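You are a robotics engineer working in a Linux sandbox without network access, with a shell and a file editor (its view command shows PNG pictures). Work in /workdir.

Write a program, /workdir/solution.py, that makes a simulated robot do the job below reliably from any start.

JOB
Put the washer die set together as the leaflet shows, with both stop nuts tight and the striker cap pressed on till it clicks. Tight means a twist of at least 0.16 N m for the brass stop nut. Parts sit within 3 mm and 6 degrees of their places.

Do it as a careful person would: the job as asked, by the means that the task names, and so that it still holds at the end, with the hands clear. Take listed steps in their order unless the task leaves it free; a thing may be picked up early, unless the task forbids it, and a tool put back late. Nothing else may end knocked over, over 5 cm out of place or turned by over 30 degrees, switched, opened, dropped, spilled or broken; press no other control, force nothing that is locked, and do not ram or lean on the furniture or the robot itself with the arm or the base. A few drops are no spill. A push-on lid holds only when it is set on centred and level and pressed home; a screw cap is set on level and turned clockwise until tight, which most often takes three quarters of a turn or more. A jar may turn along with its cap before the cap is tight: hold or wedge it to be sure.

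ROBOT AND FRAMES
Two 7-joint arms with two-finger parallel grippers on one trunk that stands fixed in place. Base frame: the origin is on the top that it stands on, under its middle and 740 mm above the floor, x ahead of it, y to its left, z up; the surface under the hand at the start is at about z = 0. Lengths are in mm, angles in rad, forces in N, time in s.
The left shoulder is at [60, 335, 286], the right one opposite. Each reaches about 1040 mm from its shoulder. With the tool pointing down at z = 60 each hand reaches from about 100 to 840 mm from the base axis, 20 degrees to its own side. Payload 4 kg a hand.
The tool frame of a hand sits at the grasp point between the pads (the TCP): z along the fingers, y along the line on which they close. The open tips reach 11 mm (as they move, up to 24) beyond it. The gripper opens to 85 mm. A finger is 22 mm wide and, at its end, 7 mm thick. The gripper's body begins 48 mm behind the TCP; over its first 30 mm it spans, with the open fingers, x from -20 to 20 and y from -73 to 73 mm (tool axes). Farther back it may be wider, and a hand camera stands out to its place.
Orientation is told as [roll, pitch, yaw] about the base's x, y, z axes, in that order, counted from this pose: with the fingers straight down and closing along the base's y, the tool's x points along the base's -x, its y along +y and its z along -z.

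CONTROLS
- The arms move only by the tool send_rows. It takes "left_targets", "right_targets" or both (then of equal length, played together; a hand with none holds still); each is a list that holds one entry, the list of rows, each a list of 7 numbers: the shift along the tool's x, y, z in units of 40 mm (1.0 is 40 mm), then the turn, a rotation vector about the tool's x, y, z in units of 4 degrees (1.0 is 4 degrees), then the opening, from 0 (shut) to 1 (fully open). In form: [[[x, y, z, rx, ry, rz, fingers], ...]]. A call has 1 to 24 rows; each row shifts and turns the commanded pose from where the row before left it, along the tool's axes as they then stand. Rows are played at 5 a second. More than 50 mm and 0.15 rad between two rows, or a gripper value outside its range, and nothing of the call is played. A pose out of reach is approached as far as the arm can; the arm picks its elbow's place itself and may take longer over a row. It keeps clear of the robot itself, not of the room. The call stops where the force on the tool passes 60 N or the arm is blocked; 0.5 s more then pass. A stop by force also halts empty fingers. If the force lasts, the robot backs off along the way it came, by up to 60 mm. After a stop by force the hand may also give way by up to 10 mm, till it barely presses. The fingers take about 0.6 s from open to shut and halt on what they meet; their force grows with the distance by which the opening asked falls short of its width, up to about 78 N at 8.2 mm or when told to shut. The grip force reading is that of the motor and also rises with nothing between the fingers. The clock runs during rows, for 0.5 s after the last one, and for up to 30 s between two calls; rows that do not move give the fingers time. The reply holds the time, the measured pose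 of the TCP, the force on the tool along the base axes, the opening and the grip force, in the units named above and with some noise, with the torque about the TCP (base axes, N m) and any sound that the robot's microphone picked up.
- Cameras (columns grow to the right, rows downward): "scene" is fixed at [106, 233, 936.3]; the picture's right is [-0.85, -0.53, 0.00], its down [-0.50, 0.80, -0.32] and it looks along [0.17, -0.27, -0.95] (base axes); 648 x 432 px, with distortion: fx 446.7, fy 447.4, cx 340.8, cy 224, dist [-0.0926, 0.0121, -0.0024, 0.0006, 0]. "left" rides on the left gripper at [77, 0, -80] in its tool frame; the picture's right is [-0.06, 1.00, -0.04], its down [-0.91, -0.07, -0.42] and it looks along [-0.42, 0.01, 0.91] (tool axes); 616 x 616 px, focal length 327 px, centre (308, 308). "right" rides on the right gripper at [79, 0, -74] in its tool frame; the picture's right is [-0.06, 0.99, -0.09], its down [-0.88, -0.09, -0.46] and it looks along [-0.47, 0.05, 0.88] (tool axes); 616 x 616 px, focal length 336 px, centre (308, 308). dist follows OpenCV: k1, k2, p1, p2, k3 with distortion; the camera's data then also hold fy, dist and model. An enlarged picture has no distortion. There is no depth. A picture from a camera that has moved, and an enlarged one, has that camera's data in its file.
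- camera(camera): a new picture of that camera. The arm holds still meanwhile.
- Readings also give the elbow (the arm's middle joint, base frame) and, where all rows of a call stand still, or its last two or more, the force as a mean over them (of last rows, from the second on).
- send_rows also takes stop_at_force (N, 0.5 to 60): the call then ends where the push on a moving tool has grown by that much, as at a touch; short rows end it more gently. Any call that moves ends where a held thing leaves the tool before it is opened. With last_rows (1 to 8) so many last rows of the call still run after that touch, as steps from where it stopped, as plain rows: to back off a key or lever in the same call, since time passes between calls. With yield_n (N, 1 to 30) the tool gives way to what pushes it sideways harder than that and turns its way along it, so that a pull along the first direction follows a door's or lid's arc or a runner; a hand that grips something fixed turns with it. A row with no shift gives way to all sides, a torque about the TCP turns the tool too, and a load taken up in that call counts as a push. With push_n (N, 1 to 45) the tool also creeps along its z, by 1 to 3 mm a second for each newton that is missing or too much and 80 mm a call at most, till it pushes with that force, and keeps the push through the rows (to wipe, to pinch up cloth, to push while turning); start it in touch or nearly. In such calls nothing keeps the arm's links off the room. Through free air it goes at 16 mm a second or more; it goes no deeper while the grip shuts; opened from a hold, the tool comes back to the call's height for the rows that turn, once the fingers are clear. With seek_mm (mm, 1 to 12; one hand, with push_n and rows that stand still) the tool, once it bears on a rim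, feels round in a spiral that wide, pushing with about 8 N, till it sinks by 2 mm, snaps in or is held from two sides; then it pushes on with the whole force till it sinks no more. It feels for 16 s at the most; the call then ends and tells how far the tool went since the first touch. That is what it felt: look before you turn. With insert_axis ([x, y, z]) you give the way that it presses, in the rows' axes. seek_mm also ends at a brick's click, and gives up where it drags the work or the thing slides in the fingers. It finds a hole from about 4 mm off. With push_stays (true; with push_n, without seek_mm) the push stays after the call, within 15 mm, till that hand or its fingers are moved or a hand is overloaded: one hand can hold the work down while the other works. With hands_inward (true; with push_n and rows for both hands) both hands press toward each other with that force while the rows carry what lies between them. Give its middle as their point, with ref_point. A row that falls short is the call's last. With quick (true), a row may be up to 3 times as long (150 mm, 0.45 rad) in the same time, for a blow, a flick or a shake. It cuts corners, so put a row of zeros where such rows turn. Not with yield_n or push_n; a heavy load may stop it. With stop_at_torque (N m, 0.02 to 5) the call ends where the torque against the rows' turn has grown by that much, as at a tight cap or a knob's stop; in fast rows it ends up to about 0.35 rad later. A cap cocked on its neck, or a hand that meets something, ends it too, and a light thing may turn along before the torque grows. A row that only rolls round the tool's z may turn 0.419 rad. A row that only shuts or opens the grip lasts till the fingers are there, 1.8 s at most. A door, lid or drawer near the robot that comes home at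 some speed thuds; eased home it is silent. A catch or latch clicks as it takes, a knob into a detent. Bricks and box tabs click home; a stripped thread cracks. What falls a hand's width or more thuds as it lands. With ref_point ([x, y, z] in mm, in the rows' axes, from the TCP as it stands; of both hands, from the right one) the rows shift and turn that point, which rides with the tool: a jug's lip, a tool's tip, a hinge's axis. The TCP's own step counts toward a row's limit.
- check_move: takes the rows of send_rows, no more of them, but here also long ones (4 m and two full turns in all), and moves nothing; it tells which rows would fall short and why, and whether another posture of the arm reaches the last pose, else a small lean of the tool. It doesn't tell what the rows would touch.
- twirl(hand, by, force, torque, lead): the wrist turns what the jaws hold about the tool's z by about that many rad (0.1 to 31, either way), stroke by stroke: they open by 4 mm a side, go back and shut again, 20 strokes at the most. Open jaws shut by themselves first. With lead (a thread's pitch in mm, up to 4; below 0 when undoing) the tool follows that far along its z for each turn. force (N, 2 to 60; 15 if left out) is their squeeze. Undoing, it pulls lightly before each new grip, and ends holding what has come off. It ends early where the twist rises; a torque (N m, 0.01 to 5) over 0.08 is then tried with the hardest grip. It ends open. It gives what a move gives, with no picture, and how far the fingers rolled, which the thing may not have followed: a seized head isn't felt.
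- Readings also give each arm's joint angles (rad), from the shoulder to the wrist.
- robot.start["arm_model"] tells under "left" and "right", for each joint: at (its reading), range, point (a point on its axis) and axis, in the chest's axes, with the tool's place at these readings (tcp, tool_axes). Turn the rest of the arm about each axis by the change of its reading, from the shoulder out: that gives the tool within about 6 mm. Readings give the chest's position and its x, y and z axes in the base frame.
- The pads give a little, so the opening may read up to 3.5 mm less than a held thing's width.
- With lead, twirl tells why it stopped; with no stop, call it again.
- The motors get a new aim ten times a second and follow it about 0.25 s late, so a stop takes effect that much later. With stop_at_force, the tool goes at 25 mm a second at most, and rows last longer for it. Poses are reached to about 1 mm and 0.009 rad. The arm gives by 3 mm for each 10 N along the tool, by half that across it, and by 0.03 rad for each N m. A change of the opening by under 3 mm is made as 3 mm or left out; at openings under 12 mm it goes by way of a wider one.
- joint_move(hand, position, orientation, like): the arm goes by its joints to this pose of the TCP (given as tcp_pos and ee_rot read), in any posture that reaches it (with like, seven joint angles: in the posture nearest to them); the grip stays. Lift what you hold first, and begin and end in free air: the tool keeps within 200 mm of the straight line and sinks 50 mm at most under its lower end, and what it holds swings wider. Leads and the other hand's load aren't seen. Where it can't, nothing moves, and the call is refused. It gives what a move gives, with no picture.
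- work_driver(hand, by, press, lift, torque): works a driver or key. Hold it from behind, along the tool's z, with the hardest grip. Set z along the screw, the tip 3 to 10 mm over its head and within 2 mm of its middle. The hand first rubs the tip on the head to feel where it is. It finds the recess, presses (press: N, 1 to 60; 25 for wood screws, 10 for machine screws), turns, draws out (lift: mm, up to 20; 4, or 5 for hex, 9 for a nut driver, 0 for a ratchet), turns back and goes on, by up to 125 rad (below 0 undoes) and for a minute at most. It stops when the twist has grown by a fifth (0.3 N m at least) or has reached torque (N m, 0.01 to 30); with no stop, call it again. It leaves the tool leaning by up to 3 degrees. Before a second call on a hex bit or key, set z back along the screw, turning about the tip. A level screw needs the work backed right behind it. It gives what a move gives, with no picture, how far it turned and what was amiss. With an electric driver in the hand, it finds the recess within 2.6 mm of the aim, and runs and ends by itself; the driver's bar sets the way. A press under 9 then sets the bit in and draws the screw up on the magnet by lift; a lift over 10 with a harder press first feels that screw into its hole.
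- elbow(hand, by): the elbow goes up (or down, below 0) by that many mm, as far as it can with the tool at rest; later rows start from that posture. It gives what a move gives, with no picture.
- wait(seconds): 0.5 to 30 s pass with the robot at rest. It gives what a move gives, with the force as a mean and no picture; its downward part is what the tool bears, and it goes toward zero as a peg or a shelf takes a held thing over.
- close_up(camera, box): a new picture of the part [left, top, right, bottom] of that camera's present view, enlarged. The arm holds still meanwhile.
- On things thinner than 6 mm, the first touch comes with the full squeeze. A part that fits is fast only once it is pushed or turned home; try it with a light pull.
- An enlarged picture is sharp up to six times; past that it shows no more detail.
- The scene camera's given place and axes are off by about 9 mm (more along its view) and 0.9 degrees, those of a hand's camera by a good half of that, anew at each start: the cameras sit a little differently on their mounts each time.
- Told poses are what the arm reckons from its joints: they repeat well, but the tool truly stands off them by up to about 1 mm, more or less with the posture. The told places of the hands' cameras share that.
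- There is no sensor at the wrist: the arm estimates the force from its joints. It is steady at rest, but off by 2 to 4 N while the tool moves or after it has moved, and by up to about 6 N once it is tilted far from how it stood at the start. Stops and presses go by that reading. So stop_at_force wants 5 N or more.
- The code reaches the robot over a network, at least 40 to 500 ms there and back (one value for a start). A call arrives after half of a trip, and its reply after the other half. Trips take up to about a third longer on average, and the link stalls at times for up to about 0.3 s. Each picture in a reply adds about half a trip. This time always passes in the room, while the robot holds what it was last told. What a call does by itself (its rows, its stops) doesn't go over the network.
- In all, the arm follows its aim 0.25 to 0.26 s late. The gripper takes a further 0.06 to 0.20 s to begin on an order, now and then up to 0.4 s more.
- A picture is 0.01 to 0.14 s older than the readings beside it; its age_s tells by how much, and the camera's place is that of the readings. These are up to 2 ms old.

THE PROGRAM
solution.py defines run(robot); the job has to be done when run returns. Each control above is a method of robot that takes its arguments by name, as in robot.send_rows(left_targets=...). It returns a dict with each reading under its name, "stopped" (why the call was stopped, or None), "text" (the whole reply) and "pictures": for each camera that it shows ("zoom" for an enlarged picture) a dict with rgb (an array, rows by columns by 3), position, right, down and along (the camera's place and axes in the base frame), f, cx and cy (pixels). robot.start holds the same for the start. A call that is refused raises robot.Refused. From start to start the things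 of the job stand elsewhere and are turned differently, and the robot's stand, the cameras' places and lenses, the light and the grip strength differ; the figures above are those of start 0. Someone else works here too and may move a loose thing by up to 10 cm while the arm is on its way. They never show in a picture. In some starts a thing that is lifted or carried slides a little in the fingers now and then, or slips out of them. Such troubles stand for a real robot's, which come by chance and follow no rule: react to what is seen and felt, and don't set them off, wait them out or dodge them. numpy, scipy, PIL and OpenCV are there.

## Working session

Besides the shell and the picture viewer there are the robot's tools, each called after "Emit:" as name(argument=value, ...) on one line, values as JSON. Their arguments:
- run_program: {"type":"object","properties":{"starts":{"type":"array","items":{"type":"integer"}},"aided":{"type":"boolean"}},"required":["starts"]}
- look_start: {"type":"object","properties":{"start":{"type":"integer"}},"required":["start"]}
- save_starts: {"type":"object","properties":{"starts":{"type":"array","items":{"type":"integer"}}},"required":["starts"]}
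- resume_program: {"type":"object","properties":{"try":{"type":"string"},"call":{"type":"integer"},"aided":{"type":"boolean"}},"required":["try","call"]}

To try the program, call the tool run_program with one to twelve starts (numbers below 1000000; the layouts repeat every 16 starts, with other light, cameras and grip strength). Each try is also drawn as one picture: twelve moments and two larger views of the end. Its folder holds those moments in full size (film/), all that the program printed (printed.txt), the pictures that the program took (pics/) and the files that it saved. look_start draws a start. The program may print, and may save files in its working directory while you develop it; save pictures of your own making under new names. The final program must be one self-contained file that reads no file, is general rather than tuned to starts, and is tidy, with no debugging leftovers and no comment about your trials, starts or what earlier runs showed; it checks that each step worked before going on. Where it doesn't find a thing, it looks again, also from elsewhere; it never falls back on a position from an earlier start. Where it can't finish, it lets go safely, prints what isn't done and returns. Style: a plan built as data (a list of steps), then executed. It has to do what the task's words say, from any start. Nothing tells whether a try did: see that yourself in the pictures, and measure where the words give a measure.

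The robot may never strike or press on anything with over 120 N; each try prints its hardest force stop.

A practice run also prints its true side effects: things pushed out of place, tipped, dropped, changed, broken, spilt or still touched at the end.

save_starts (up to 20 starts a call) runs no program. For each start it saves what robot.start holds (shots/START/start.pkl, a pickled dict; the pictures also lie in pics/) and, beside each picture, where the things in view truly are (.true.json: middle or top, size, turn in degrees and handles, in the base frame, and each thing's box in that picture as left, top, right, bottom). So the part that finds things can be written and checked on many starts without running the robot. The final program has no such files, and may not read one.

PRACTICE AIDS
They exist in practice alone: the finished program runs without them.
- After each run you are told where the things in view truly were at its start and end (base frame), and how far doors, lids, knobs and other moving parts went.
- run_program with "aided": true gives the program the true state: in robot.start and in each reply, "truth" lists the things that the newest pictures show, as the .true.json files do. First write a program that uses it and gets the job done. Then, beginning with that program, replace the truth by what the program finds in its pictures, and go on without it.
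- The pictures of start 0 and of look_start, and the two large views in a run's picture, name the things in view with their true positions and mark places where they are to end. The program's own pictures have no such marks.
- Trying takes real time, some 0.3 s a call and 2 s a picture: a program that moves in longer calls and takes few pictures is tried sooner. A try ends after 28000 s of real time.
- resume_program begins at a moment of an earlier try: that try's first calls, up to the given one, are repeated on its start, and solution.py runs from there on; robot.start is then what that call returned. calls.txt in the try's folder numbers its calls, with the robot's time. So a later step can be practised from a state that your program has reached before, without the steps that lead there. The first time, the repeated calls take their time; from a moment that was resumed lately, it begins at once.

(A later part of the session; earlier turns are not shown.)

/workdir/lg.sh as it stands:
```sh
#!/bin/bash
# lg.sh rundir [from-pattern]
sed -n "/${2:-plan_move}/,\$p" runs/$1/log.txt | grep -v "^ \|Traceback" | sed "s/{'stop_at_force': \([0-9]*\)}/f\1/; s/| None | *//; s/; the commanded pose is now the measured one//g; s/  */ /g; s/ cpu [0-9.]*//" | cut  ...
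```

```bash
cd /workdir && cat src/5_grasps.py src/6_bench.py
```

```text
# ---------------------------------------------------------------- choosing grasps

PAD_HALF_WIDTH, PAD_OVERSHOOT = 11.0, 7.0
STANDOFF = 45.0

# grasp is the tool's pose in the part's frame; source and target are poses of the part.
Move = namedtuple("Move", "cost hand grasp width opening source target")


def grasps_for(kind, most_pitch):
    """Ways to hold a part, as (cost, tool pose in the part's frame, width), cheapest first."""
    result, pitches = [], np.radians(range(-most_pitch, most_pitch + 1, 15))
    for rank, band in enumerate(kind.bands):
        depths = [depth for depth in (20, 13, 11, 9, 6.5) if depth <= band.high - band.low + 3]
        for pitch, depth in itertools.product(pitches, depths):
            cos, sin = np.cos(pitch), np.sin(pitch)
            cover = 1 / max(abs(cos) / PAD_OVERSHOOT, abs(sin) / PAD_HALF_WIDTH)
            height = band.high - depth + cover if cos > -0.1 else band.low + depth - cover
            grasp = pose(spin(band.yaw * Z) @ spin(pitch * Y) @ FINGERS_DOWN, height * Z)
            grasp = grasp @ shift((PAD_OVERSHOOT - tip_reach(band.width)) * Z)
            result.append((2 * rank + 1.5 * abs(pitch) + 12 / depth, grasp, band.width))
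    return sorted(result, key=lambda item: item[0])


def crowding(hand, gap, tool, obstacles):
    """A cost for how near the hand comes to the obstacles; inf where it may touch them."""
    cost = 0.0
    for shape, least, ample in zip(hand.lens.hand_shapes(gap), (1.2, 5), (3, 20)):
        room = clearance(shape, tool, obstacles, ample)
        if room < least:
            return np.inf
        cost += ((ample - room) / (ample - least)) ** 2
    return cost


def handiest(hand, places, grasp, gaps, obstacles, limit):
    """Of the poses of a part, the one where a grasp costs least, as (cost, pose)."""
    tools = places @ grasp
    lean = np.arccos(np.clip(-tools[:, 2, 2], -1, 1))
    best = limit, None
    places, tools, lean = places[lean < 1.2], tools[lean < 1.2], lean[lean < 1.2]
    if len(tools):
        costs = hand.strain(tools) + hand.strain(shift(130 * Z) @ tools) + 2 * lean ** 2
        for index in np.argsort(costs):
            cost, tool = costs[index], tools[index]
            for gap, back in (gaps[0], 0), (gaps[1], 0), (gaps[1], 20), (gaps[1], STANDOFF):
                if cost < best[0]:
                    cost += 0.5 * crowding(hand, gap, tool @ shift(-back * Z), obstacles)
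            if cost < best[0]:
                best = cost, places[index]
    return best


def plan_move(hands, kind, placed, goals, obstacles, most_pitch):
    """The cheapest way to take a part from where it is to one of the goals, or None."""
    sources = kind.likenesses(placed)
    targets = np.vstack([kind.likenesses(goal) for goal in goals])
    hands = sorted(hands, key=lambda hand: norm(hand.shoulder - placed[:3, 3]))
    best = None
    for (cost, grasp, width), hand in itertools.product(grasps_for(kind, most_pitch), hands):
        detour = 0.7 * hands.index(hand) + max(0, -hand.side * placed[1, 3] / 200) ** 2
        for spare, extra in (18, detour), (9, detour + 1):
            gaps = width, min(width + spare, FULL_GAP)
            limit = (best.cost if best else 20) - cost - extra
            if limit < 0 or crowding(hand, width + 4, grasp, [(kind.shape, np.eye(4))]) == np.inf:
                continue
            taking, source = handiest(hand, sources, grasp, gaps, obstacles, limit)
            if source is not None:
                leaving, target = handiest(hand, targets, grasp, gaps, obstacles, limit - taking)
                if target is not None:
                    best = Move(cost + extra + taking + leaving, hand, grasp, *gaps, source, target)
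    return best


# ---------------------------------------------------------------- knowing the workplace

LIKELY, SURE = 0.3, 0.52                        # merits of a fit
SLIDING = (5, 5, 0.01, 1e-4, 1e-4, 0.05)        # the slack of a thing that stays on its floor


@dataclass(eq=False)
class Part:
    kind: Kind
    placed: np.ndarray


class Bench:
    """Where things are, and the looking that finds it out."""

    def __init__(self, robot):
        self.robot = robot
        self.hands = [Hand(robot, name) for name in ("left", "right")]
        self.board = self.shoe = self.leaflet = None
        self.fitted = {}        # seat: the part's pose in the shoe's frame
        self.loose = []

    def call(self, hand):
        """Makes room for a hand by parking the other one."""
        for other in self.hands:
            if other is not hand:
                other.park()
        return hand

    def clear_hands(self):
        for hand in self.hands:
            hand.withdraw()

    def assembly(self, shoe):
        fitted = [(seat.kind.shape, shoe @ placed) for seat, placed in self.fitted.items()]
        return [(SHOE, shoe), *fitted]

    def things(self, but=None):
        loose = [(part.kind.shape, part.placed) for part in self.loose if part is not but]
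        return [(HOLDER, self.board), *self.assembly(self.shoe), *loose]

    def obstacles(self, but=None):
        fixed = [(GROUND, self.board), (LEAFLET, self.leaflet), (ROBOT_BODY, np.eye(4))]
        return fixed + self.things(but)

    def overview(self, hand, turn):
        """Pictures of the hand's half of the table; each turn takes them from other places."""
        views = []
        for x, y, yaw in (370, 280, 0.3), (340, 30, 0.0):
            x, y = x + 35 * np.sin(2 * turn), y + 60 * np.sin(turn)
            rotation = spin(hand.side * yaw * Z) @ spin(0.15 * Y) @ FINGERS_DOWN
            self.call(hand).swing_to(pose(rotation, (x, hand.side * y, 380)))
            views.append(hand.look())
        return views

    def search_shoe(self, views, height):
        chart = Chart(views, self.board[:2, 3] - (250, 350), self.board[:2, 3] + (250, 350), 2.5)
        found = chart.search(SHOE, level_stances(range(-180, 0, 2), [height]), "steel")
        return found[0][1]

    def calibrate_hand(self, hand, turn):
        """Calibrates a hand's camera on the board and the shoe. Gives its overview and the shoe."""
        lens = hand.lens
        lens.correction = np.eye(4)
        views = self.overview(hand, turn)
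        find_pads(lens, views)
        stances = level_stances(np.arange(-120, -59, 1.5), (-10, 0, 10, 20, 30))
        _, board = Chart(views, (0, -550), (750, 550), 5).search(BOARD, stances)[0]
        self.board, = calibrate(lens, views, [(BOARD, board)], (6, 4, 2, 1))
        things = [(BOARD, self.board), (SHOE, self.search_shoe(views, self.board[2, 3]))]
        self.board, shoe = calibrate(lens, views, things, (2, 1, 0.5))
        near = []
        for yaw, height in (0.5, 300), (2.0, 210), (3.5, 210):
            above = pose(spin(hand.side * yaw * Z) @ FINGERS_DOWN, shoe[:3, 3] + height * Z)
            hand.swing_to(hand.raised(SWING_HEIGHT, above))
            hand.go(above)
            near.append(hand.look(carry(shoe, SHOE.points)))
        shoe, = calibrate(lens, views + near, [(SHOE, shoe)], (2, 1.2, 0.7, 0.4, 0.25))
        if fit(SHOE, shoe, near, (0.4,), SLIDING)[1] < SURE:
            raise Setback("the die shoe was not found")
        return views, shoe

    def find_fixtures(self, turn):
        """Finds the board, the shoe and the leaflet. Gives the overview that it took."""
        (left, first), (right, second) = (self.calibrate_hand(hand, turn) for hand in self.hands)
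        if apart(first, second) > 6:
            raise Setback("the hands disagree on where the die shoe is")
        views = left + right
        self.shoe = pose(second[:3, :3], (first[:3, 3] + second[:3, 3]) / 2)
        self.board[2, 3] = self.shoe[2, 3]
        self.board, _ = fit(BOARD, self.board, views, (3, 2, 1), SLIDING)
        stances = level_stances(range(-130, -49), [self.board[2, 3] - BOARD_THICKNESS + 1],
                                spin(LEAFLET_SLOPE * X))
        _, leaflet = Chart(views, (300, -550), (800, 550), 3).search(LEAFLET, stances, "steel")[0]
        self.leaflet, _ = fit(LEAFLET, leaflet, views, (3, 2, 1), (3, 0.01))
        return views

    def follow_shoe(self, views):
        """Measures the shoe anew, with all that is fitted to it. Tells whether it was there."""
        shoe, share = fit(Group(self.assembly(np.eye(4))), self.shoe, views, slack=SLIDING)
        if share > LIKELY:
            self.shoe = shoe
        return share > LIKELY

    def recover_shoe(self, views):
        """Finds the shoe in an overview, in case it has been moved."""
        whole, (x, y, z) = Group(self.assembly(np.eye(4))), self.shoe[:3, 3]
        chart = Chart(views, (x - 220, y - 220), (x + 220, y + 220), 2.5)
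        _, found = chart.search(whole, level_stances(range(-90, 90, 2), [z], self.shoe[:3, :3]))[0]
        _, self.shoe = best_of(fit(whole, guess, views, (3, 2, 1), SLIDING)[::-1]
                               for guess in (self.shoe, found))

    def close_views(self, centre, span, screens):
        """Enlarged pictures of a place from two sides."""
        hand = self.call(min(self.hands, key=lambda hand: norm(hand.shoulder - centre)))
        rotation = spin(0.3 * hand.side * Z) @ spin(0.15 * Y) @ FINGERS_DOWN
        views = []
        for side in SIDES:
            x, y = max(centre[0] + 60 + 30 * side, 300), centre[1] + 90 * side * hand.side
            hand.swing_to(pose(rotation, (x, y, SWING_HEIGHT)))
            views.append(hand.look(centre + span * np.array([X, -X, Y, -Y]), 0, screens))
        return views

    def floors(self, place=None):
        """The heights that a part may rest on: table and board, and near it the assembly."""
        heights = [-BOARD_THICKNESS, 0]
        if place is not None and SHOE.distance(carry(inverse(self.shoe), place) * (1, 1, 0)) < 10:
            heights += [SHOE_TOP, *(placed[2, 3] + seat.kind.shape.points[:, 2].max()
                                    for seat, placed in self.fitted.items() if not seat.kind.round)]
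        return self.shoe[2, 3] + np.array(heights)

    def inspect(self, part, doubt=12):
        """Has a close look round the place where a part may be. Gives the best (merit, pose)."""
        kind, centre = part.kind, part.placed[:3, 3]
        span = kind.shape.radius + doubt
        views = self.close_views(centre, span, self.things(part))
        chart = Chart(views, centre[:2] - span - 15, centre[:2] + span + 15, 1.5)
        obstacles = self.obstacles(part)
        found = sightings(kind, chart, views, self.floors(centre), obstacles, 12)
        fits = [measure(kind, guess, views) for _, guess in [(0, part.placed), *found[:1]]]
        return best_of((merit, kind.righted(placed)) for merit, placed in fits
                       if unrest(kind, placed, obstacles) < 4.5)

    def confirm(self, kind, found, count, doubt=12):
        """Has a close look at sightings of a kind, and keeps the best ones as loose parts."""
        unsure = []
        for _, guess in found:
            if count > 0:
                merit, placed = self.inspect(Part(kind, guess), doubt)
                if merit > SURE:
                    self.loose.append(Part(kind, placed))
                    count -= 1
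                elif merit > LIKELY:
                    unsure.append((merit, placed))
        unsure.sort(key=lambda result: -result[0])
        self.loose += [Part(kind, placed) for _, placed in unsure[:count]]

    def survey(self, kinds, turn):
        """Finds the loose parts of these kinds. In later turns it takes nothing on trust."""
        if self.leaflet is None:
            views = self.find_fixtures(turn)
        else:
            views = [view for hand in self.hands for view in self.overview(hand, turn)]
            self.recover_shoe(views)
        self.loose, middle = [], self.board[1, 3]
        chart = Chart(views, (40, middle - 480), (660, middle + 480), 2, [(BOARD, self.board)])
        for kind in sorted(set(kinds), key=lambda kind: (TINTS.index(kind.tint), -kind.shape.radius)):
            for thing in (LEAFLET, self.leaflet), *self.things():
                chart.occupy(*thing)
            found = sightings(kind, chart, views, self.floors(), self.obstacles(), 5)
            count = kinds.count(kind)
            bar = max(SURE - 0.1, best_of(found[count:])[0] + 0.15) if turn < 2 else 1
            plain = [Part(kind, placed) for merit, placed in found[:count] if merit > bar]
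            self.loose += plain
            self.confirm(kind, found[len(plain):5], count - len(plain))
            missing = count - len(self.parts(kind))
            self.confirm(kind, [(0, self.shoe @ shift((45 * side, 0, 50))) for side in SIDES],
                         missing, 50)

    def parts(self, kind):
        return [part for part in self.loose if part.kind is kind]

    def free_spots(self, part):
        """Three roomy places, on the board or the table, to set a part down."""
        grid = np.array([(x, y, 0) for x in range(-390, 391, 15) for y in range(-105, 106, 15)])
        edge = np.maximum(np.abs(grid[:, 0]) - SLAB.high[0], np.abs(grid[:, 1]) - SLAB.high[1])
        grid[edge > 0, 2] = -BOARD_THICKNESS
        spots = carry(self.board, grid[np.abs(edge) > part.kind.shape.radius + 5])
        room = np.min([shape.distance(carry(inverse(placed), spots + 15 * Z))
                       for shape, placed in self.obstacles(part) if shape is not GROUND], 0)
        worth = np.minimum(room, 110) - 0.1 * norm(spots - part.placed[:3, 3])
        chosen = []
        for _ in range(3):
            chosen.append(spots[np.argmax(worth)])
            worth[norm(spots - chosen[-1]) < 100] = -np.inf
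        return chosen
```

```bash
cd /workdir && cat src/7_job.py; cat dev_tail.py; cat dev.py
```

```text
# ---------------------------------------------------------------- handling parts

SQUEEZE = 9.0                                   # how far under a part's width the fingers are sent
IN_FINGERS = (2, 0.3, 2, 0.02, 0.1, 0.02)       # the slack of a part held across its y axis


@dataclass(frozen=True, eq=False)
class Seat:
    """A part's place in the die set."""
    kind: Kind
    x: float                # of the part's middle, in the shoe's frame
    z: float
    travel: float           # the way down from where the part first meets the assembly
    pitch: int              # how many degrees the fingers may stand off the part's axis
    proud: float = 0.0      # how far above its place the part rests until it is fastened

    def pose(self, raised=0.0):
        return shift((self.x, 0, self.z + raised))

    def holds(self, placed, proud):
        """Tells whether a part, by its pose in the shoe's frame, is seated or at most proud above."""
        x, y, z = placed[:3, 3] - self.pose()[:3, 3]
        square = tilt_of(placed) < 0.1 and (self.kind.round or abs(placed[1, 0]) < 0.1)
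        return square and np.hypot(x, y) < 3 and -3 < z < proud + 3


class Load:
    """A part on its way, from the grasp to the release."""

    def __init__(self, bench, part, move):
        self.bench, self.part, self.move = bench, part, move
        self.hand, self.kind, self.grasp = bench.call(move.hand), part.kind, move.grasp

    @property
    def placed(self):
        return self.hand.tool @ inverse(self.grasp)

    def check_grip(self):
        if abs(self.hand.gap - self.move.width) > 4:
            raise Setback(f"the fingers do not hold the {self.kind.name}")

    def take(self):
        hand, kind, move = self.hand, self.kind, self.move
        hand.opening = move.opening
        hand.approach(move.source @ self.grasp @ shift(-STANDOFF * Z))
        view = hand.look(carry(move.source, kind.shape.points), 12, self.bench.things(self.part))
        merit, source = measure(kind, move.source, [view], slack=(1.5, 0.02))
        if merit < LIKELY or apart(source, move.source) > 4:
            raise Setback(f"the {kind.name} is not where it was")
        eye, seen = view.frame[:3, 3], source[:3, 3]
        position = eye + (seen - eye) * norm(move.source[:3, 3] - eye) / norm(seen - eye)
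        tool = pose(move.source[:3, :3], position) @ self.grasp
        hand.go(tool @ shift(-30 * Z))
        if hand.feel(tool, 10, stride=3) and apart(hand.tool, tool) > 2:
            raise Setback(f"the fingers met something on their way to the {kind.name}")
        hand.grip(move.width - SQUEEZE)
        if abs(hand.gap - move.width) > 4:
            hand.grip(move.opening)
            raise Setback(f"the fingers missed the {kind.name}")

    def bring_to(self, target):
        """Carries the part to a pose, no higher than it takes to clear what is on the way."""
        hand, tool = self.hand, target @ self.grasp
        hang = max((place @ self.grasp)[2, 3] - self.kind.shape.lowest(place)
                   for place in (self.placed, target))
        height = self.bench.shoe[2, 3] + 135 + hang
        hand.go(hand.raised(min(height, hand.aim[2, 3] + 30)), stride=10)
        way = hand.raised(height), hand.raised(height, tool), tool
        if hand.can_go(*way):
            hand.go(*way, stride=25)
        else:
            hand.swing_to(hand.raised(SWING_HEIGHT, tool))
            hand.go(tool, stride=25)
        self.check_grip()

    def look_at(self):
        """Measures how the part sits in the fingers, where it may have slid or turned."""
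        view, expected = self.hand.look(carry(self.placed, self.kind.shape.points), 12), self.placed
        merit, placed = measure(self.kind, expected, [view], slack=IN_FINGERS)
        if merit < SURE + 0.1:
            guesses = [view.tool @ nudge((x, 0, z, 0, pitch, 0)) @ inverse(self.grasp)
                       for x in (-6, 0, 6) for z in (-5, 0, 5, 10) for pitch in (-0.3, 0, 0.3)]
            _, guess = best_of(measure(self.kind, guess, [view], reaches=(3, 1.5, 0.8),
                                       slack=IN_FINGERS) for guess in guesses)
            merit, placed = best_of([(merit + 0.03, placed),
                                     measure(self.kind, guess, [view], slack=IN_FINGERS)])
        if merit < LIKELY:
            raise Setback(f"the {self.kind.name} cannot be made out in the fingers")
        self.grasp = inverse(placed) @ view.tool

    def line_up(self, seat, place):
        """Brings the part just above its way into the seat. Gives the tool's pose at the seat."""
        bench, hand, shape = self.bench, self.hand, self.kind.shape
        hover = shift(max(seat.travel + 15, 40) * Z) @ bench.shoe @ place
        if shape.radius > POST_X:       # a long part would hide the shoe from the camera
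            hover = hover @ shift(-np.sign(hover[0, 1]) * shape.radius * Y)
        self.bring_to(hover)
        if not bench.follow_shoe([hand.look(carry(bench.shoe, SHOE.points), 10,
                                            [(shape, self.placed)])]):
            raise Setback("the die shoe is not where it was")
        self.look_at()
        seated = bench.shoe @ place @ self.grasp
        ends, rest = (clearance(piece, seated, bench.obstacles(self.part))
                      for piece in hand.lens.hand_shapes(self.move.width))
        if ends < -0.5 or rest < 2:
            raise Setback(f"the {self.kind.name} has slid too far in the fingers")
        hand.go(shift((seat.travel + 15) * Z) @ seated, shift((seat.travel + 5) * Z) @ seated,
                stride=12)
        return seated

    def lower(self, tool, force):
        """Goes down by touch until the part bears. Gives how far the tool stays above its pose."""
        self.hand.feel(shift(-2 * Z) @ tool, force, stride=2.5)
        self.check_grip()
        return self.hand.tool[2, 3] - tool[2, 3]

    def enter(self, seat):
        """Lowers the part into its seat. Where it catches, it is lifted and lined up anew."""
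        place = inverse(self.bench.shoe) @ self.move.target
        for _ in range(3):
            seated = self.line_up(seat, place)
            short = self.lower(seated, 12)
            if seat.proud + 2.5 < short < seat.travel - 3:
                short = self.lower(shift(-10 * Z) @ seated, 30)
            if short < seat.proud + 2.5:
                return
        raise Setback(f"the {self.kind.name} catches {short:.0f} mm above its seat")

    def set_down(self, target):
        self.bring_to(shift(25 * Z) @ target)
        self.lower(shift(-6 * Z) @ target @ self.grasp, 7)

    def release(self):
        self.hand.grip(self.move.opening)
        self.hand.go(self.hand.aim @ shift(-STANDOFF * Z), stride=15)

    def deliver(self, seat=None):
        """Takes the part to its seat or to the move's target; failing that, back where it lay."""
        self.take()
        try:
            self.enter(seat) if seat else self.set_down(self.move.target)
        except Setback:
            if self.hand.holding:
                self.set_down(self.move.source)
                self.release()
            raise
        self.release()


def relocate(bench, part):
    """Sets a part down where there is room: upright if a grasp allows that, else on its side."""
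    kind, spots = part.kind, bench.free_spots(part)
    for tilts in [0 * X], [np.pi / 2 * X, np.pi / 2 * Y][kind.round:], [np.pi * X]:
        yaws = [0] if kind.round and not tilts[0][1] else np.arange(8) * np.pi / 4
        rotations = [spin(yaw * Z) @ spin(tilt) for tilt in tilts for yaw in yaws]
        goals = [pose(rotation, spot - kind.shape.lowest(pose(rotation)) * Z)
                 for rotation in rotations for spot in spots]
        move = plan_move(bench.hands, kind, part.placed, goals, bench.obstacles(part), 180)
        if move:
            Load(bench, part, move).deliver()
            part.placed = move.target
            return
    raise Setback(f"the fingers cannot get at the {kind.name}")


def measure_in_seat(bench, hand, seat, raised):
    """Looks at a part that should be in its seat. Gives its pose in the shoe's frame."""
    guess, kind = bench.shoe @ seat.pose(raised), seat.kind
    screens = [thing for thing in bench.things() if thing[0] is not kind.shape]
    view = hand.look(carry(guess, kind.shape.points), 15, screens)
    merit, placed = measure(kind, guess, [view], slack=(0.3, 0.3, 2, 0.01, 0.01, 0.01))
    if merit < LIKELY:
        raise Setback(f"the {kind.name} is not to be seen in its seat")
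    return inverse(bench.shoe) @ kind.righted(placed)


def hover_over(bench, seat, grasp, gaps):
    """Brings an empty hand above a seated part. Gives the hand and its pose at the part."""
    places = seat.kind.likenesses(bench.shoe @ bench.fitted[seat])
    obstacles = [thing for thing in bench.obstacles() if thing[0] is not seat.kind.shape]
    hand = bench.call(min(bench.hands, key=lambda hand: apart(hand.tool, places[0])))
    nearest = np.argmax((places @ grasp)[:, :3, 1] @ hand.tool[:3, 1])
    for choice in places[[nearest]], places:
        _, place = handiest(hand, choice, grasp, gaps, obstacles, 20)
        if place is not None:
            hand.opening = gaps[1]
            hand.approach(place @ grasp @ shift(-STANDOFF * Z))
            return hand, place @ grasp
    raise Setback(f"the fingers cannot get at the {seat.kind.name}")


# ---------------------------------------------------------------- the steps

THREAD_PITCH, TIGHT_TWIST, PRESS_FORCE = 1.25, 0.3, 45


def fit_part(bench, seat):
    """Fetches a part, by way of a better place if it lies awkwardly, and seats it."""
    kind, goal = seat.kind, bench.shoe @ seat.pose(seat.proud)
    if not bench.parts(kind):
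        raise Setback(f"no {kind.name} was found")
    part = min(bench.parts(kind), key=lambda part: apart(part.placed, goal))
    for _ in range(4):
        merit, placed = bench.inspect(part)
        if merit < LIKELY:
            raise Setback(f"the {kind.name} is not where it was")
        part.placed, placed = placed, inverse(bench.shoe) @ placed
        if seat.holds(placed, seat.proud):
            break
        move = plan_move(bench.hands, kind, part.placed, [bench.shoe @ seat.pose()],
                         bench.obstacles(part), seat.pitch)
        if move:
            Load(bench, part, move).deliver(seat)
            placed = measure_in_seat(bench, move.hand, seat, seat.proud)
            break
        relocate(bench, part)
    if not seat.holds(placed, seat.proud):
        raise Setback(f"the {kind.name} is not in its seat")
    bench.loose.remove(part)
    bench.fitted[seat] = seat.pose(seat.proud)


def screw_tight(bench, seat):
    """Runs a nut down its stud until the twist is reached, and sees that it is down."""
    _, grasp, width = grasps_for(seat.kind, 0)[0]
    hand, tool = hover_over(bench, seat, grasp, (width, width + 18))
    raised = bench.fitted[seat][2, 3] - seat.z
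    for _ in range(7):
        middle = (bench.shoe @ seat.pose(raised) @ grasp)[:3, 3]
        upright = spin(swing(hand.aim[:3, 2], -Z)) @ hand.aim[:3, :3]
        if hand.feel(pose(upright, middle), 10):
            raise Setback("the fingers met something on their way to the nut")
        hand.twirl(by=31, force=25, torque=TIGHT_TWIST, lead=THREAD_PITCH)
        raised = max(0, raised - hand.reply["fingers rolled"] * THREAD_PITCH / (2 * np.pi))
        bench.fitted[seat] = seat.pose(raised)
        if hand.reply["stopped"]:
            break
    tight = "torque asked for" in hand.reply["text"]
    hand.grip(width + 18)
    hand.go(shift(STANDOFF * Z) @ hand.aim, stride=15)
    if not (seat.holds(measure_in_seat(bench, hand, seat, raised), 0) and tight):
        raise Setback("the nut is not down and tight")
    bench.fitted[seat] = seat.pose()


def press_home(bench, seat):
    """Presses on the cap with the shut fingers until it clicks, and sees that it is down."""
    grasp = pose(FINGERS_DOWN, (seat.kind.shape.points[:, 2].max() + tip_reach(0)) * Z)
    hand, tool = hover_over(bench, seat, grasp, (0, 0))
    hand.feel(shift(-seat.proud * Z) @ tool, 7, stride=3)
    hand.hold_still(15, push_n=PRESS_FORCE)
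    hand.go(shift(STANDOFF * Z) @ tool, stride=10)
    hand.grip(FULL_GAP)
    if not seat.holds(measure_in_seat(bench, hand, seat, 0), 0):
        raise Setback("the cap has not gone home")
    bench.fitted[seat] = seat.pose()


Step = namedtuple("Step", "words action seat")

SPRING_SEATS = [Seat(DIE_SPRING, side * POST_X, 54, travel=93, pitch=60) for side in SIDES]
NUT_SEATS = [Seat(STOP_NUT, side * POST_X, 110, travel=16, pitch=30, proud=7.5) for side in SIDES]
CAP_SEAT = Seat(STRIKER_CAP, 0, 117, travel=8, pitch=30, proud=6)

PLAN = [
    Step("lay the die ring in the shoe", fit_part, Seat(DIE_RING, 0, 25, travel=10, pitch=30)),
    Step("set the stripper bridge on its dowels", fit_part, Seat(STRIPPER, 0, 36, travel=30, pitch=30)),
    Step("slip the first spring on its post", fit_part, SPRING_SEATS[0]),
    Step("slip the second spring on its post", fit_part, SPRING_SEATS[1]),
    Step("slide the punch plate on the posts", fit_part, Seat(PUNCH_PLATE, 0, 92, travel=33, pitch=30)),
    Step("set the first stop nut on its stud", fit_part, NUT_SEATS[0]),
    Step("screw the first stop nut tight", screw_tight, NUT_SEATS[0]),
    Step("set the second stop nut on its stud", fit_part, NUT_SEATS[1]),
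    Step("screw the second stop nut tight", screw_tight, NUT_SEATS[1]),
    Step("put the punch through the plate", fit_part, Seat(BLANKING_PUNCH, 0, 78, travel=58, pitch=45)),
    Step("set the striker cap on the punch", fit_part, CAP_SEAT),
    Step("press the striker cap home", press_home, CAP_SEAT),
]
TRIES = 8


def carry_out(bench, steps):
    """Does the first of the steps. After a setback it clears the hands, looks round and tries anew."""
    step, kinds = steps[0], [step.seat.kind for step in steps if step.action is fit_part]
    for turn in range(TRIES):
        try:
            if turn or bench.leaflet is None:
                bench.survey(kinds, turn)
            step.action(bench, step.seat)
            return True
        except (Setback, bench.robot.Refused) as setback:
            print(f"{step.words}: {setback}")
            bench.clear_hands()
    return False


def run(robot):
    bench, steps = Bench(robot), list(PLAN)
    while steps and carry_out(bench, steps):
        steps.pop(0)
    bench.clear_hands()
    print("Not done: " + "; ".join(step.words for step in steps) if steps else "The die set is together.")


# ================================================================ development hooks
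import sys as _sys, time as _time, pickle as _pickle, traceback as _tb
np.set_printoptions(precision=1, suppress=True, linewidth=200)
_S = dict(n=0, t=0.0, pic=0, log=[], truth={}, o=0)
def _log(*a):
    with open("log.txt", "a") as f: print("[%d %.0fs]" % (_S["n"], _S["t"]), *a, file=f)
def _p(T): return "%s t%.1f y%.1f" % (T[:3, 3], np.degrees(tilt_of(T)), np.degrees(np.arctan2(T[1, 0], T[0, 0])))
def _overlay(v, items):
    im = np.uint8(np.clip(v.image, 0, 255))[:, :, ::-1].copy()
    for sh, T in items:
        l, p, n = v.trace(T, *edges_in(v, sh, T))
        for q in p: cv2.circle(im, tuple(np.int32(q * 16)), 24, (0, 255, 0), -1, cv2.LINE_AA, 4)
    return im
class _Rec:
    def __init__(s, r): s.r, s.start, s.Refused = r, r.start, r.Refused
    def __getattr__(s, name):
        def call(**k):
            try: rep = getattr(s.r, name)(**k)
            except s.r.Refused as e:
                _log("REFUSED", name, e); _S["log"].append((name, k, str(e))); raise
            _S["n"] += 1; _S["t"] = rep.get("time_s", _S["t"])
            keep = dict(rep); keep["pictures"] = {c: dict(p, rgb=cv2.imencode(".png", p["rgb"])[1]) for c, p in (rep.get("pictures") or {}).items()}
            _S["log"].append((name, k, keep))
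            opts = {a: b for a, b in k.items() if "targets" not in a}
            h = k.get("hand") or ("left" if "left_targets" in k else "right")
            extra = [l for l in rep["text"].split("\n") if l and not l.startswith(("left_", "right_", "time_s", "chest")) and "joints allow" not in l and not l.startswith("stopped")]
            if name in ("twirl", "wait") or name == "send_rows" and (opts or rep["stopped"] or extra) or name == "joint_move" and rep["stopped"]:
                _log("  ", name, h, opts, "pos", np.array(rep[h + "_tcp_pos"]), "F", rep[h + "_ft_force"], "gap", rep[h + "_finger_gap"], "|", rep["stopped"], "|", " / ".join(extra))
            if name == "check_move" and "short" in rep["text"]: _log("   check_move", rep["text"][:200])
            return rep
        return call
_fit = fit
def fit(shape, guess, views, *a, **k):
    T, q = _fit(shape, guess, views, *a, **k)
    f = _sys._getframe(1); names = []
    while f and len(names) < 5: names.append(f.f_code.co_name); f = f.f_back
    if "sightings" not in names and len(k.get("reaches", "1234")) != 3:
        who = [n for n in names if n not in ("measure", "<genexpr>", "best_of", "<listcomp>")][0]
        nm = next((n for n, v in globals().items() if v is shape), "GROUP"); _S["o"] += 1
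        _log("  fit#%d" % _S["o"], who, nm, "q%.2f" % q, _p(T), "moved", (T - guess)[:3, 3])
        cv2.imwrite("o%03d_%s_%s.jpg" % (_S["o"], who, nm), np.hstack([cv2.resize(_overlay(v, [(shape, T)]), (616, 616)) for v in views[:2]]))
    return T, q
def _wrap(owner, name, say):
    old = getattr(owner, name) if owner else globals()[name]
    def new(*a, **k):
        t = _time.process_time()
        try: r = old(*a, **k)
        except Setback as e: _log("SETBACK in", name, e); raise
        _log(name, say(r, *a), "cpu %.1f" % (_time.process_time() - t)); return r
    setattr(owner, name, new) if owner else globals().__setitem__(name, new)
_wrap(None, "plan_move", lambda m, hs, kind, *a: kind.name + (" none" if m is None else " %s cost %.1f open %.0f grasp z%.1f pitch %.0f; tool %s -> %s" % (m.hand.name, m.cost, m.opening, m.grasp[2, 3], 180 - np.degrees(tilt_of(m.grasp)), _p(m.source @ m.grasp), _p(m.target @ m.grasp))))
_wrap(Bench, "inspect", lambda r, b, part, *a: "%s merit %.2f %s from %s" % (part.kind.name, r[0], None if r[1] is None else _p(r[1]), part.placed[:3, 3]))
_wrap(Bench, "calibrate_hand", lambda r, b, h, *a: "%s corr %s %s shoe %s" % (h.name, h.lens.correction[:3, 3], np.degrees(spin_of(h.lens.correction[:3, :3])), _p(r[1])))
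_wrap(Load, "lower", lambda r, l, *a: "%s short %.1f drift %s" % (l.kind.name, r, _p(inverse(l.grasp @ inverse(l.move.grasp)))))
_wrap(None, "measure_in_seat", lambda r, b, h, seat, *a: "%s off %s t%.1f" % (seat.kind.name, (r - seat.pose())[:3, 3], np.degrees(tilt_of(r))))
_wrap(Bench, "survey", lambda r, b, *a: " ".join("%s%s" % (p.kind.name.split()[-1], p.placed[:3, 3].astype(int)) for p in b.loose))
_sightings = sightings
def sightings(kind, *a):
    r = _sightings(kind, *a)
    if a[-1] < 10: _log("  sightings", kind.name, ["%.2f %s" % (m, p[:2, 3].astype(int)) for m, p in r[:5]])
    return r
_print = print
def print(*a, **k):
    _print(*a, **k)
    if not k: _log("PRINT", *a)
_run = run
def run(robot):
    try: _run(_Rec(robot))
    except Exception: _log(_tb.format_exc()); print("CRASH", _tb.format_exc()[-300:])
    finally:
        _log("end; cpu %.0f" % _time.process_time())
        _pickle.dump((robot.start, _S["log"]), open("rec.pkl", "wb"))
import json,glob,pickle,cv2,numpy as np,types,sheet
from core import *
np.set_printoptions(precision=2,suppress=True,linewidth=170)
def loadpic(f):
    d=json.load(open(f[:-4]+'.json')); d['rgb']=cv2.imread(f)[:,:,::-1].copy(); return d
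def mklens(): return types.SimpleNamespace(correction=np.eye(4))
SH={'die shoe':SHOE,'die ring':RING,'yellow stripper bridge':BRIDGE,'blue die spring':SPRING,'punch plate':PLATE,'blanking punch':PUNCH,'red striker cap':CAP,'brass stop nut':NUT}
def truth(s): return json.load(open(f'/workdir/shots/{s%16}/pics/000_scene.true.json'))['things']
def tpose(t):
    c=np.array(t['centre'])
    if 'shoe' in t['name'] or 'washer' in t['name']: c[2]=t['foot_top_z'][0]
    return pose(spin(Z*np.radians(t['yaw'])),c)
def overlay(v,items,scale=1,crop=False):
    im=cv2.resize(np.uint8(np.clip(v.image,0,255))[:,:,::-1].copy(),None,fx=scale,fy=scale,interpolation=cv2.INTER_CUBIC); P=[]
    b=cv2.resize(v.blind,None,fx=scale,fy=scale)>0; im[b]=im[b]*0.7+(60,0,60)
    for sh,T in items:
        l,p,n=v.trace(T,*edges_in(v,sh,T)); p=(p+0.5)*scale-0.5; P+=list(p)
        for q in p: cv2.circle(im,tuple(np.int32(q*16)),20,(0,255,0),-1,cv2.LINE_AA,4)
    if crop and P:
        lo=np.maximum(np.min(P,0)-25,0).astype(int);hi=(np.max(P,0)+25).astype(int); im=im[lo[1]:hi[1],lo[0]:hi[0]]
    return im
def rec(d):
    st,L=pickle.load(open(f'/workdir/runs/{d}/rec.pkl','rb'))
    for n,k,r in L:
        if isinstance(r,dict):
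            for p in r['pictures'].values(): p['rgb']=cv2.imdecode(p['rgb'],1)
    return st,[l for l in L if isinstance(l[2],dict)]
def recviews(d,s):
    """calibrated views of a recorded run: list of (call number, hand, View)"""
    st,L=rec(d); R=types.SimpleNamespace(start=st); T={t['name']:tpose(t) for t in truth(s)}
    H={n:Hand(R,n) for n in ('left','right')}; gap={'left':85.2,'right':85.2}; V=[]
    for i,(c,k,r) in enumerate(L):
        for n in gap: gap[n]=r.get(n+'_finger_gap',gap[n])
        if 'camera' in k: V.append((i+1,k['camera'],View(list(r['pictures'].values())[0],H[k['camera']].lens,gap[k['camera']])))
    for n in H:
        W=[v for i,h,v in V if h==n][:5]; find_pads(H[n].lens,W[:2]); shoe,=calibrate(H[n].lens,W,[(SHOE,T['die shoe'])],(4,3,2,1.2,.7,.4,.25))
    for i,h,v in V: v.blind=v.fingers()
    return V,shoe,H
```

View /workdir/start0/pics/000_scene.png

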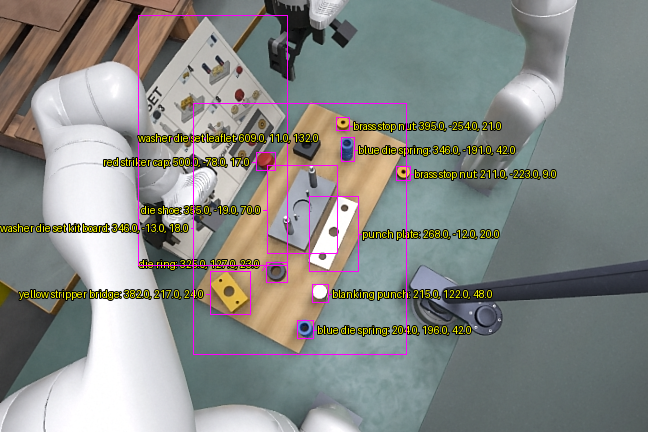

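```bash
cd /workdir && ls runs | tail -15; W=200 ./lg.sh 010_start9 | grep -v "send_rows\|twirl" | tail -95
```

```text
009_start2
009_start5
009_start8
010_start0
010_start1
010_start11
010_start13
010_start2
010_start3
010_start4
010_start5
010_start6
010_start7
010_start8
010_start9
[581 1608s] fit#179 inspect CAP q0.81 [ 333.2 -158.7 13.7] t0.3 y88.3 moved [0. 0. 0.1]
[581 1608s] inspect striker cap merit 0.81 [ 333.2 -158.7 13.7] t0.0 y87.4 from [ 333.7 -159. 12.2]
[581 1608s] sightings stop nut ['0.57 [ 217 -276]', '0.23 [221 -98]', '0.14 [ 417 -118]', '0.13 [ 385 -127]', '0.12 [ 630 -229]']
[585 1617s] fit#180 inspect NUT q0.66 [ 218.3 -275.7 11.9] t2.3 y91.0 moved [0.8 0.6 0.2]
[585 1617s] fit#181 inspect NUT q0.66 [ 218.2 -275.7 11.9] t2.7 y92.7 moved [ 0. -0.1 -0.1]
[585 1617s] inspect stop nut merit 0.66 [ 218.3 -275.7 11.9] t0.0 y91.0 from [ 217.5 -276.3 11.6]
[589 1627s] fit#182 inspect NUT q0.19 [221.6 -97.3 12.7] t19.3 y-32.7 moved [-0.2 1.1 -2.6]
[589 1627s] fit#183 inspect NUT q0.20 [217.4 -98.2 18.8] t107.4 y86.3 moved [ 0.5 -0.1 -0.6]
[589 1627s] inspect stop nut merit 0.20 [217.4 -98.2 18.8] t107.4 y86.3 from [221.8 -98.4 15.3]
[593 1635s] fit#184 inspect NUT q0.08 [ 417.5 -116.7 17. ] t50.0 y19.5 moved [ 0.3 1.4 -3. ]
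[593 1635s] fit#185 inspect NUT q0.32 [ 380.4 -133.2 16.3] t71.5 y16.4 moved [-1.7 -0.2 0.7]
[593 1635s] inspect stop nut merit 0.13 [ 380.4 -133.2 16.3] t71.5 y16.4 from [ 417.1 -118.1 20. ]
[597 1642s] fit#186 inspect NUT q0.10 [ 382.5 -130.8 34.5] t56.9 y22.4 moved [-2.6 -2.9 14.1]
[597 1642s] fit#187 inspect NUT q0.36 [ 409.2 -122.4 22.2] t71.4 y16.4 moved [-0.6 0.8 2.9]
[597 1642s] inspect stop nut merit 0.12 [ 409.2 -122.4 22.2] t71.4 y16.4 from [ 385.1 -127.9 20.5]
[597 1642s] REFUSED joint_move it found no way there; nothing moved
[600 1648s] SETBACK in inspect the right hand fell short
[600 1648s] SETBACK in survey the right hand fell short
[600 1648s] PRINT set the first stop nut on its stud: the right hand fell short
[612 1675s] fit#188 recover_shoe GROUP q0.61 [364. -32.9 1.6] t0.0 y-73.1 moved [ 0.2 -0.1 -0. ]
[612 1675s] fit#189 recover_shoe GROUP q0.61 [364. -32.9 1.6] t0.0 y-73.1 moved [ 0.2 -0.1 -0. ]
[612 1675s] sightings striker cap ['0.78 [ 333 -158]', '0.11 [ 219 -276]', '0.06 [ 471 -139]', '0.06 [477 79]', '0.05 [473 -84]']
[616 1688s] fit#190 inspect CAP q0.84 [ 333.5 -158.7 13.4] t0.3 y87.6 moved [-0.1 0.3 -0. ]
[616 1688s] fit#191 inspect CAP q0.84 [ 333.5 -158.7 13.4] t0.4 y21.1 moved [ 0. 0. -0.]
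[616 1688s] inspect striker cap merit 0.84 [ 333.5 -158.7 13.4] t0.0 y21.1 from [ 333.6 -159. 13.4]
[616 1688s] sightings stop nut ['0.62 [ 217 -276]', '0.23 [220 -96]', '0.16 [ 71 -391]', '0.15 [ 628 -250]', '0.15 [ 79 384]']
[620 1696s] fit#192 inspect NUT q0.62 [ 218.2 -275.6 12.1] t2.8 y91.9 moved [0.6 1. 0.2]
[620 1696s] fit#193 inspect NUT q0.65 [ 218.2 -275.7 12.1] t2.5 y32.1 moved [ 0.2 -0.6 -0.2]
[620 1696s] inspect stop nut merit 0.65 [ 218.2 -275.7 12.1] t0.0 y32.1 from [ 217.7 -276.5 12. ]
[624 1706s] fit#194 inspect NUT q0.22 [221.5 -95. 11.6] t45.9 y12.6 moved [ 0.9 2. -3. ]
[624 1706s] fit#195 inspect NUT q0.17 [224.5 -98.4 17.5] t71.4 y-84.6 moved [-0.1 -0.1 0.8]
[624 1706s] inspect stop nut merit 0.22 [221.5 -95. 11.6] t45.9 y12.6 from [220.6 -97. 14.7]
[628 1714s] fit#196 inspect NUT q0.10 [ 66.4 -389.5 6.7] t91.8 y-149.6 moved [-4.7 1.5 -8.7]
[628 1714s] fit#197 inspect NUT q0.52 [ 45.7 -401. 6.3] t89.8 y-149.8 moved [-0.4 -0.2 2.1]
[628 1714s] inspect stop nut merit 0.16 [ 45.7 -401. 6.3] t89.8 y-149.8 from [ 71.2 -391. 15.4]
[630 1721s] REFUSED joint_move it found no way there; nothing moved
[633 1725s] SETBACK in inspect the right hand fell short
[633 1725s] SETBACK in survey the right hand fell short
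[633 1725s] PRINT set the first stop nut on its stud: the right hand fell short
[645 1751s] fit#198 recover_shoe GROUP q0.62 [363.9 -32.7 1.6] t0.0 y-73.2 moved [-0. 0.2 0. ]
[645 1751s] fit#199 recover_shoe GROUP q0.62 [363.9 -32.7 1.6] t0.0 y-73.2 moved [-0. 0.2 0. ]
[645 1751s] sightings striker cap ['0.78 [ 333 -158]', '0.10 [ 622 -224]', '0.08 [ 218 -275]', '0.06 [284 110]', '0.06 [ 458 -131]']
[649 1763s] fit#200 inspect CAP q0.86 [ 333.4 -158.8 13.3] t0.3 y87.4 moved [-0.3 0. 1. ]
[649 1763s] fit#201 inspect CAP q0.86 [ 333.4 -158.8 13.3] t0.3 y92.5 moved [0. 0. 0.1]
[649 1763s] inspect striker cap merit 0.86 [ 333.4 -158.8 13.3] t0.0 y87.4 from [ 333.7 -158.8 12.3]
[649 1763s] sightings stop nut ['0.62 [ 217 -276]', '0.29 [ 393 -125]', '0.25 [221 -98]', '0.12 [477 87]', '0.12 [ 632 -225]']
[653 1771s] fit#202 inspect NUT q0.57 [ 218. -275.4 12.3] t3.3 y87.5 moved [0.4 1. 1. ]
[653 1771s] fit#203 inspect NUT q0.59 [ 217.9 -275.4 12.2] t3.5 y-32.8 moved [-0. -0.3 -0.2]
[653 1771s] inspect stop nut merit 0.59 [ 217.9 -275.4 12.2] t0.0 y-32.9 from [ 217.6 -276.4 11.3]
[657 1781s] fit#204 inspect NUT q0.08 [ 392.9 -124.4 12.5] t100.4 y-69.9 moved [-0.6 1.1 -3.8]
[657 1781s] fit#205 inspect NUT q0.37 [ 377. -136.4 9.2] t71.5 y17.1 moved [ 0.1 -1. -3.1]
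[657 1781s] inspect stop nut merit 0.00 None from [ 393.5 -125.5 16.3]
[661 1789s] fit#206 inspect NUT q0.17 [221.6 -97.5 13.4] t18.1 y-23.3 moved [-0.2 1. 0.1]
[661 1789s] fit#207 inspect NUT q0.19 [216.6 -98.2 19.7] t112.5 y85.8 moved [-0.1 0. 0.2]
[661 1789s] inspect stop nut merit 0.19 [216.6 -98.2 19.7] t112.5 y85.8 from [221.8 -98.5 13.3]
[666 1802s] fit#208 inspect NUT q0.12 [479.9 84.7 13.8] t69.5 y67.0 moved [ 1.9 -3. -1.2]
[666 1802s] fit#209 inspect NUT q0.30 [503.8 90.7 8. ] t92.0 y73.9 moved [ 0.4 -0.7 2.6]
[666 1802s] inspect stop nut merit 0.25 [503.8 90.7 8. ] t92.0 y73.9 from [478. 87.7 15.1]
[667 1809s] REFUSED joint_move it found no way there; nothing moved
[670 1815s] SETBACK in inspect the right hand fell short
[670 1815s] SETBACK in survey the right hand fell short
[670 1815s] PRINT set the first stop nut on its stud: the right hand fell short
[682 1840s] fit#210 recover_shoe GROUP q0.61 [363.8 -32.7 1.6] t0.0 y-73.2 moved [-0.1 -0. 0. ]
[682 1840s] fit#211 recover_shoe GROUP q0.61 [363.8 -32.7 1.6] t0.0 y-73.2 moved [-0.1 -0. 0. ]
[682 1840s] sightings striker cap ['0.80 [ 333 -158]', '0.17 [ 113 -291]', '0.16 [ 455 -122]', '0.16 [ 459 -160]', '0.16 [457 -71]']
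[686 1852s] fit#212 inspect CAP q0.82 [ 333.3 -158.8 13.8] t0.3 y86.7 moved [-0.3 0.1 1.1]
[686 1852s] fit#213 inspect CAP q0.82 [ 333.3 -158.8 13.8] t0.3 y178.2 moved [ 0. 0. -0.]
[686 1852s] inspect striker cap merit 0.82 [ 333.3 -158.8 13.8] t0.0 y178.2 from [ 333.6 -158.9 12.8]
[686 1852s] sightings stop nut ['0.65 [ 216 -276]', '0.23 [221 -98]', '0.13 [334 57]', '0.11 [277 97]', '0.08 [477 83]']
[690 1860s] fit#214 inspect NUT q0.65 [ 218.4 -275.5 12.2] t2.6 y91.2 moved [1.7 0.6 0.7]
[690 1860s] fit#215 inspect NUT q0.65 [ 218.3 -275.5 12.2] t3.0 y26.8 moved [ 0.1 -0.5 -0.2]
[690 1860s] inspect stop nut merit 0.65 [ 218.3 -275.5 12.2] t0.0 y26.8 from [ 216.7 -276.2 11.5]
[694 1870s] fit#216 inspect NUT q0.20 [221.6 -97.6 14.4] t19.1 y-28.7 moved [ 0.1 1.2 -0.3]
[694 1870s] fit#217 inspect NUT q0.18 [224.3 -98.4 18.2] t73.7 y-84.5 moved [-0.1 -0. 1.3]
[694 1870s] inspect stop nut merit 0.20 [221.6 -97.6 14.4] t19.1 y-28.7 from [221.5 -98.8 14.7]
[699 1884s] fit#218 inspect NUT q0.35 [339. 57.9 26.3] t74.1 y-162.4 moved [4.4 0.2 8.3]
[699 1884s] fit#219 inspect NUT q0.45 [329.8 21.3 120.4] t98.5 y-73.6 moved [-0.1 -0.6 1.8]
[699 1884s] inspect stop nut merit 0.35 [329.8 21.3 120.4] t98.5 y-73.6 from [334.6 57.7 18. ]
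[703 1891s] fit#220 inspect NUT q0.11 [276.2 94.2 10.2] t72.2 y163.9 moved [-1.2 -3.5 -6.4]
[703 1891s] fit#221 inspect NUT q0.14 [279.9 88.5 21.6] t105.3 y-24.2 moved [-0.4 0.3 0. ]
[703 1891s] inspect stop nut merit 0.10 [279.9 88.5 21.6] t105.3 y-24.2 from [277.4 97.7 16.6]
[707 1899s] fit#222 inspect NUT q0.29 [479.1 80.2 19.6] t88.4 y73.8 moved [ 1.4 -3.3 5. ]
[707 1899s] fit#223 inspect NUT q0.44 [499.7 85.8 23. ] t89.6 y77.3 moved [-0.3 -0.8 2.2]
[707 1899s] inspect stop nut merit 0.44 [499.7 85.8 23. ] t89.6 y77.3 from [477.8 83.5 14.5]
[707 1899s] sightings blanking punch ['0.57 [280 95]', '0.23 [ 470 -150]', '0.22 [472 -87]', '0.21 [ 243 -279]', '0.16 [ 234 -244]']
[711 1910s] fit#224 inspect PUNCH q0.75 [280.5 95.2 38.3] t0.1 y81.3 moved [-0.1 -0.2 1.7]
[711 1910s] fit#225 inspect PUNCH q0.66 [280.5 95.2 38.3] t0.1 y109.7 moved [0. 0. 0.1]
[711 1910s] inspect blanking punch merit 0.75 [280.5 95.2 38.3] t0.0 y81.3 from [280.6 95.4 36.6]
[711 1910s] survey cap[ 333 -158 13] nut[ 218 -275 12] nut[499 85 22] punch[280 95 38]
[715 1919s] fit#226 inspect NUT q0.27 [498.8 84.4 13.8] t95.6 y75.9 moved [-1. -1.4 -9.2]
[715 1919s] fit#227 inspect NUT q0.26 [501.7 82.9 26.5] t83.2 y-93.2 moved [-0.4 -0.8 6.2]
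[715 1919s] inspect stop nut merit 0.26 [498.8 84.4 13.8] t95.6 y75.9 from [499.7 85.8 23. ]
[715 1919s] PRINT set the first stop nut on its stud: the stop nut is not where it was
[719 1924s] PRINT Not done: set the first stop nut on its stud; screw the first stop nut tight; set the second stop nut on its stud; screw the second stop nut tight; put the punch through the plate; s
[719 1924s] end;
```

```bash
cd /workdir && grep -h "twirl" runs/010_start3/log.txt runs/010_start6/log.txt | sed 's/  */ /g; s/{.*}//' | cut -c1-330 | head -16
```

```text
[173 504s] twirl left  pos [438.3 130.7 143.9] F [-0.7, 1.2, 1.3] gap 44.0 | None | fingers rolled: 17.977 / strokes: 6
[175 566s] twirl left  pos [438.6 130. 142.9] F [-1.9, 0.1, 0.7] gap 44.0 | None | fingers rolled: 12.915 / strokes: 5
[177 616s] twirl left  pos [438.7 131. 140.1] F [-0.5, 1.0, 1.3] gap 44.0 | the twist at the wrist rose to the torque asked for | fingers rolled: 6.493 / strokes: 5
[205 731s] twirl right  pos [422.3 12.3 146.3] F [-0.6, -2.2, -0.8] gap 44.0 | None | fingers rolled: 14.486 / strokes: 6
[207 792s] twirl right  pos [422.2 12.1 143.9] F [0.7, -1.0, 0.5] gap 44.0 | None | fingers rolled: 12.566 / strokes: 5
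[209 860s] twirl right  pos [422.2 14.1 140.9] F [0.9, -0.6, -0.7] gap 44.0 | the twist at the wrist rose to the torque asked for | fingers rolled: 10.542 / strokes: 6
[229 921s] twirl right  pos [417.7 15.3 141.3] F [1.0, -0.8, -0.5] gap 44.0 | the twist at the wrist rose to the torque asked for | fingers rolled: 0.035 / strokes: 2
[257 992s] twirl right  pos [413.7 16.7 141. ] F [1.2, -0.2, -0.4] gap 44.8 | the twist at the wrist rose to the torque asked for | fingers rolled: 0.017 / strokes: 2
[285 1063s] twirl right  pos [410.1 18.9 141.2] F [1.2, -0.9, -0.3] gap 44.8 | the twist at the wrist rose to the torque asked for | fingers rolled: 0.035 / strokes: 2
[313 1136s] twirl right  pos [406.1 22.5 140.9] F [0.9, -0.9, -0.2] gap 44.0 | the twist at the wrist rose to the torque asked for | fingers rolled: 0.035 / strokes: 2
[341 1209s] twirl right  pos [405.9 23.9 140.5] F [0.8, -0.9, 0.3] gap 44.0 | the twist at the wrist rose to the torque asked for | fingers rolled: 0.035 / strokes: 2
[369 1282s] twirl right  pos [404.9 26.2 140.6] F [1.3, -0.2, -0.5] gap 44.0 | the twist at the wrist rose to the torque asked for | fingers rolled: 0.035 / strokes: 2
[397 1352s] twirl right  pos [401.5 31.1 141.4] F [0.0, -1.0, -0.3] gap 44.4 | the twist at the wrist rose to the torque asked for | fingers rolled: 0.035 / strokes: 2
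[519 1567s] twirl right  pos [360.3 123.3 140.8] F [0.1, 1.5, -0.7] gap 44.0 | None | fingers rolled: 14.835 / strokes: 6
[521 1628s] twirl right  pos [360.6 123.7 138.5] F [0.2, 0.1, -0.5] gap 44.0 | None | fingers rolled: 12.566 / strokes: 5
[523 1696s] twirl right  pos [361.9 122.1 137.9] F [-0.5, 1.4, -0.2] gap 43.1 | the twist at the wrist rose to the torque asked for | fingers rolled: 10.105 / strokes: 6
```

```bash
cd /workdir && ls runs/010_start9/o18[23]* runs/010_start9/o22[3]* ; grep -n "inspect blanking punch" runs/010_start11/log.txt | head -4; python3 sheet.py tmp/a.jpg 1 1100 runs/010_start9/o183* runs/010_start9/o223*; cat sheet.py
```

```text
runs/010_start9/o182_inspect_NUT.jpg
runs/010_start9/o183_inspect_NUT.jpg
runs/010_start9/o223_inspect_NUT.jpg
22:[47 166s] inspect blanking punch merit 0.24 [ 534.9 -144.8    4.8] t90.2 y88.5 from [ 515.6 -142.5   17.1] cpu 3.0
25:[51 174s] inspect blanking punch merit 0.21 [ 532.5 -151.7   25. ] t85.9 y86.4 from [ 550.6 -196.8   25.6] cpu 3.1
44:[70 239s] inspect blanking punch merit 0.24 [ 535.4 -144.8    5.5] t90.2 y88.6 from [ 536.8 -149.6    2.4] cpu 2.7
47:[74 247s] inspect blanking punch merit 0.22 [ 532.6 -151.4   23.5] t84.9 y88.6 from [ 552.4 -197.4   22.9] cpu 2.6
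import cv2,glob,numpy as np,sys
def sheet(fs,out,cols=4,size=400,labels=None):
    ims=[]
    for i,f in enumerate(fs):
        im=cv2.imread(f) if isinstance(f,str) else f
        s=size/max(im.shape[:2]); im=cv2.resize(im,None,fx=s,fy=s,interpolation=cv2.INTER_AREA)
        o=np.zeros((size,size,3),np.uint8); o[:im.shape[0],:im.shape[1]]=im[:size,:size]
        lab=labels[i] if labels else (f.split('/')[-1][:-4] if isinstance(f,str) else str(i))
        cv2.putText(o,lab,(4,16),0,0.5,(0,0,0),3);cv2.putText(o,lab,(4,16),0,0.5,(0,255,255),1); ims.append(o)
    while len(ims)%cols: ims.append(ims[0]*0)
    cv2.imwrite(out,np.vstack([np.hstack(ims[i:i+cols]) for i in range(0,len(ims),cols)]))
if __name__=='__main__':
    sheet(sys.argv[4:],sys.argv[1],int(sys.argv[2]),int(sys.argv[3]))
```

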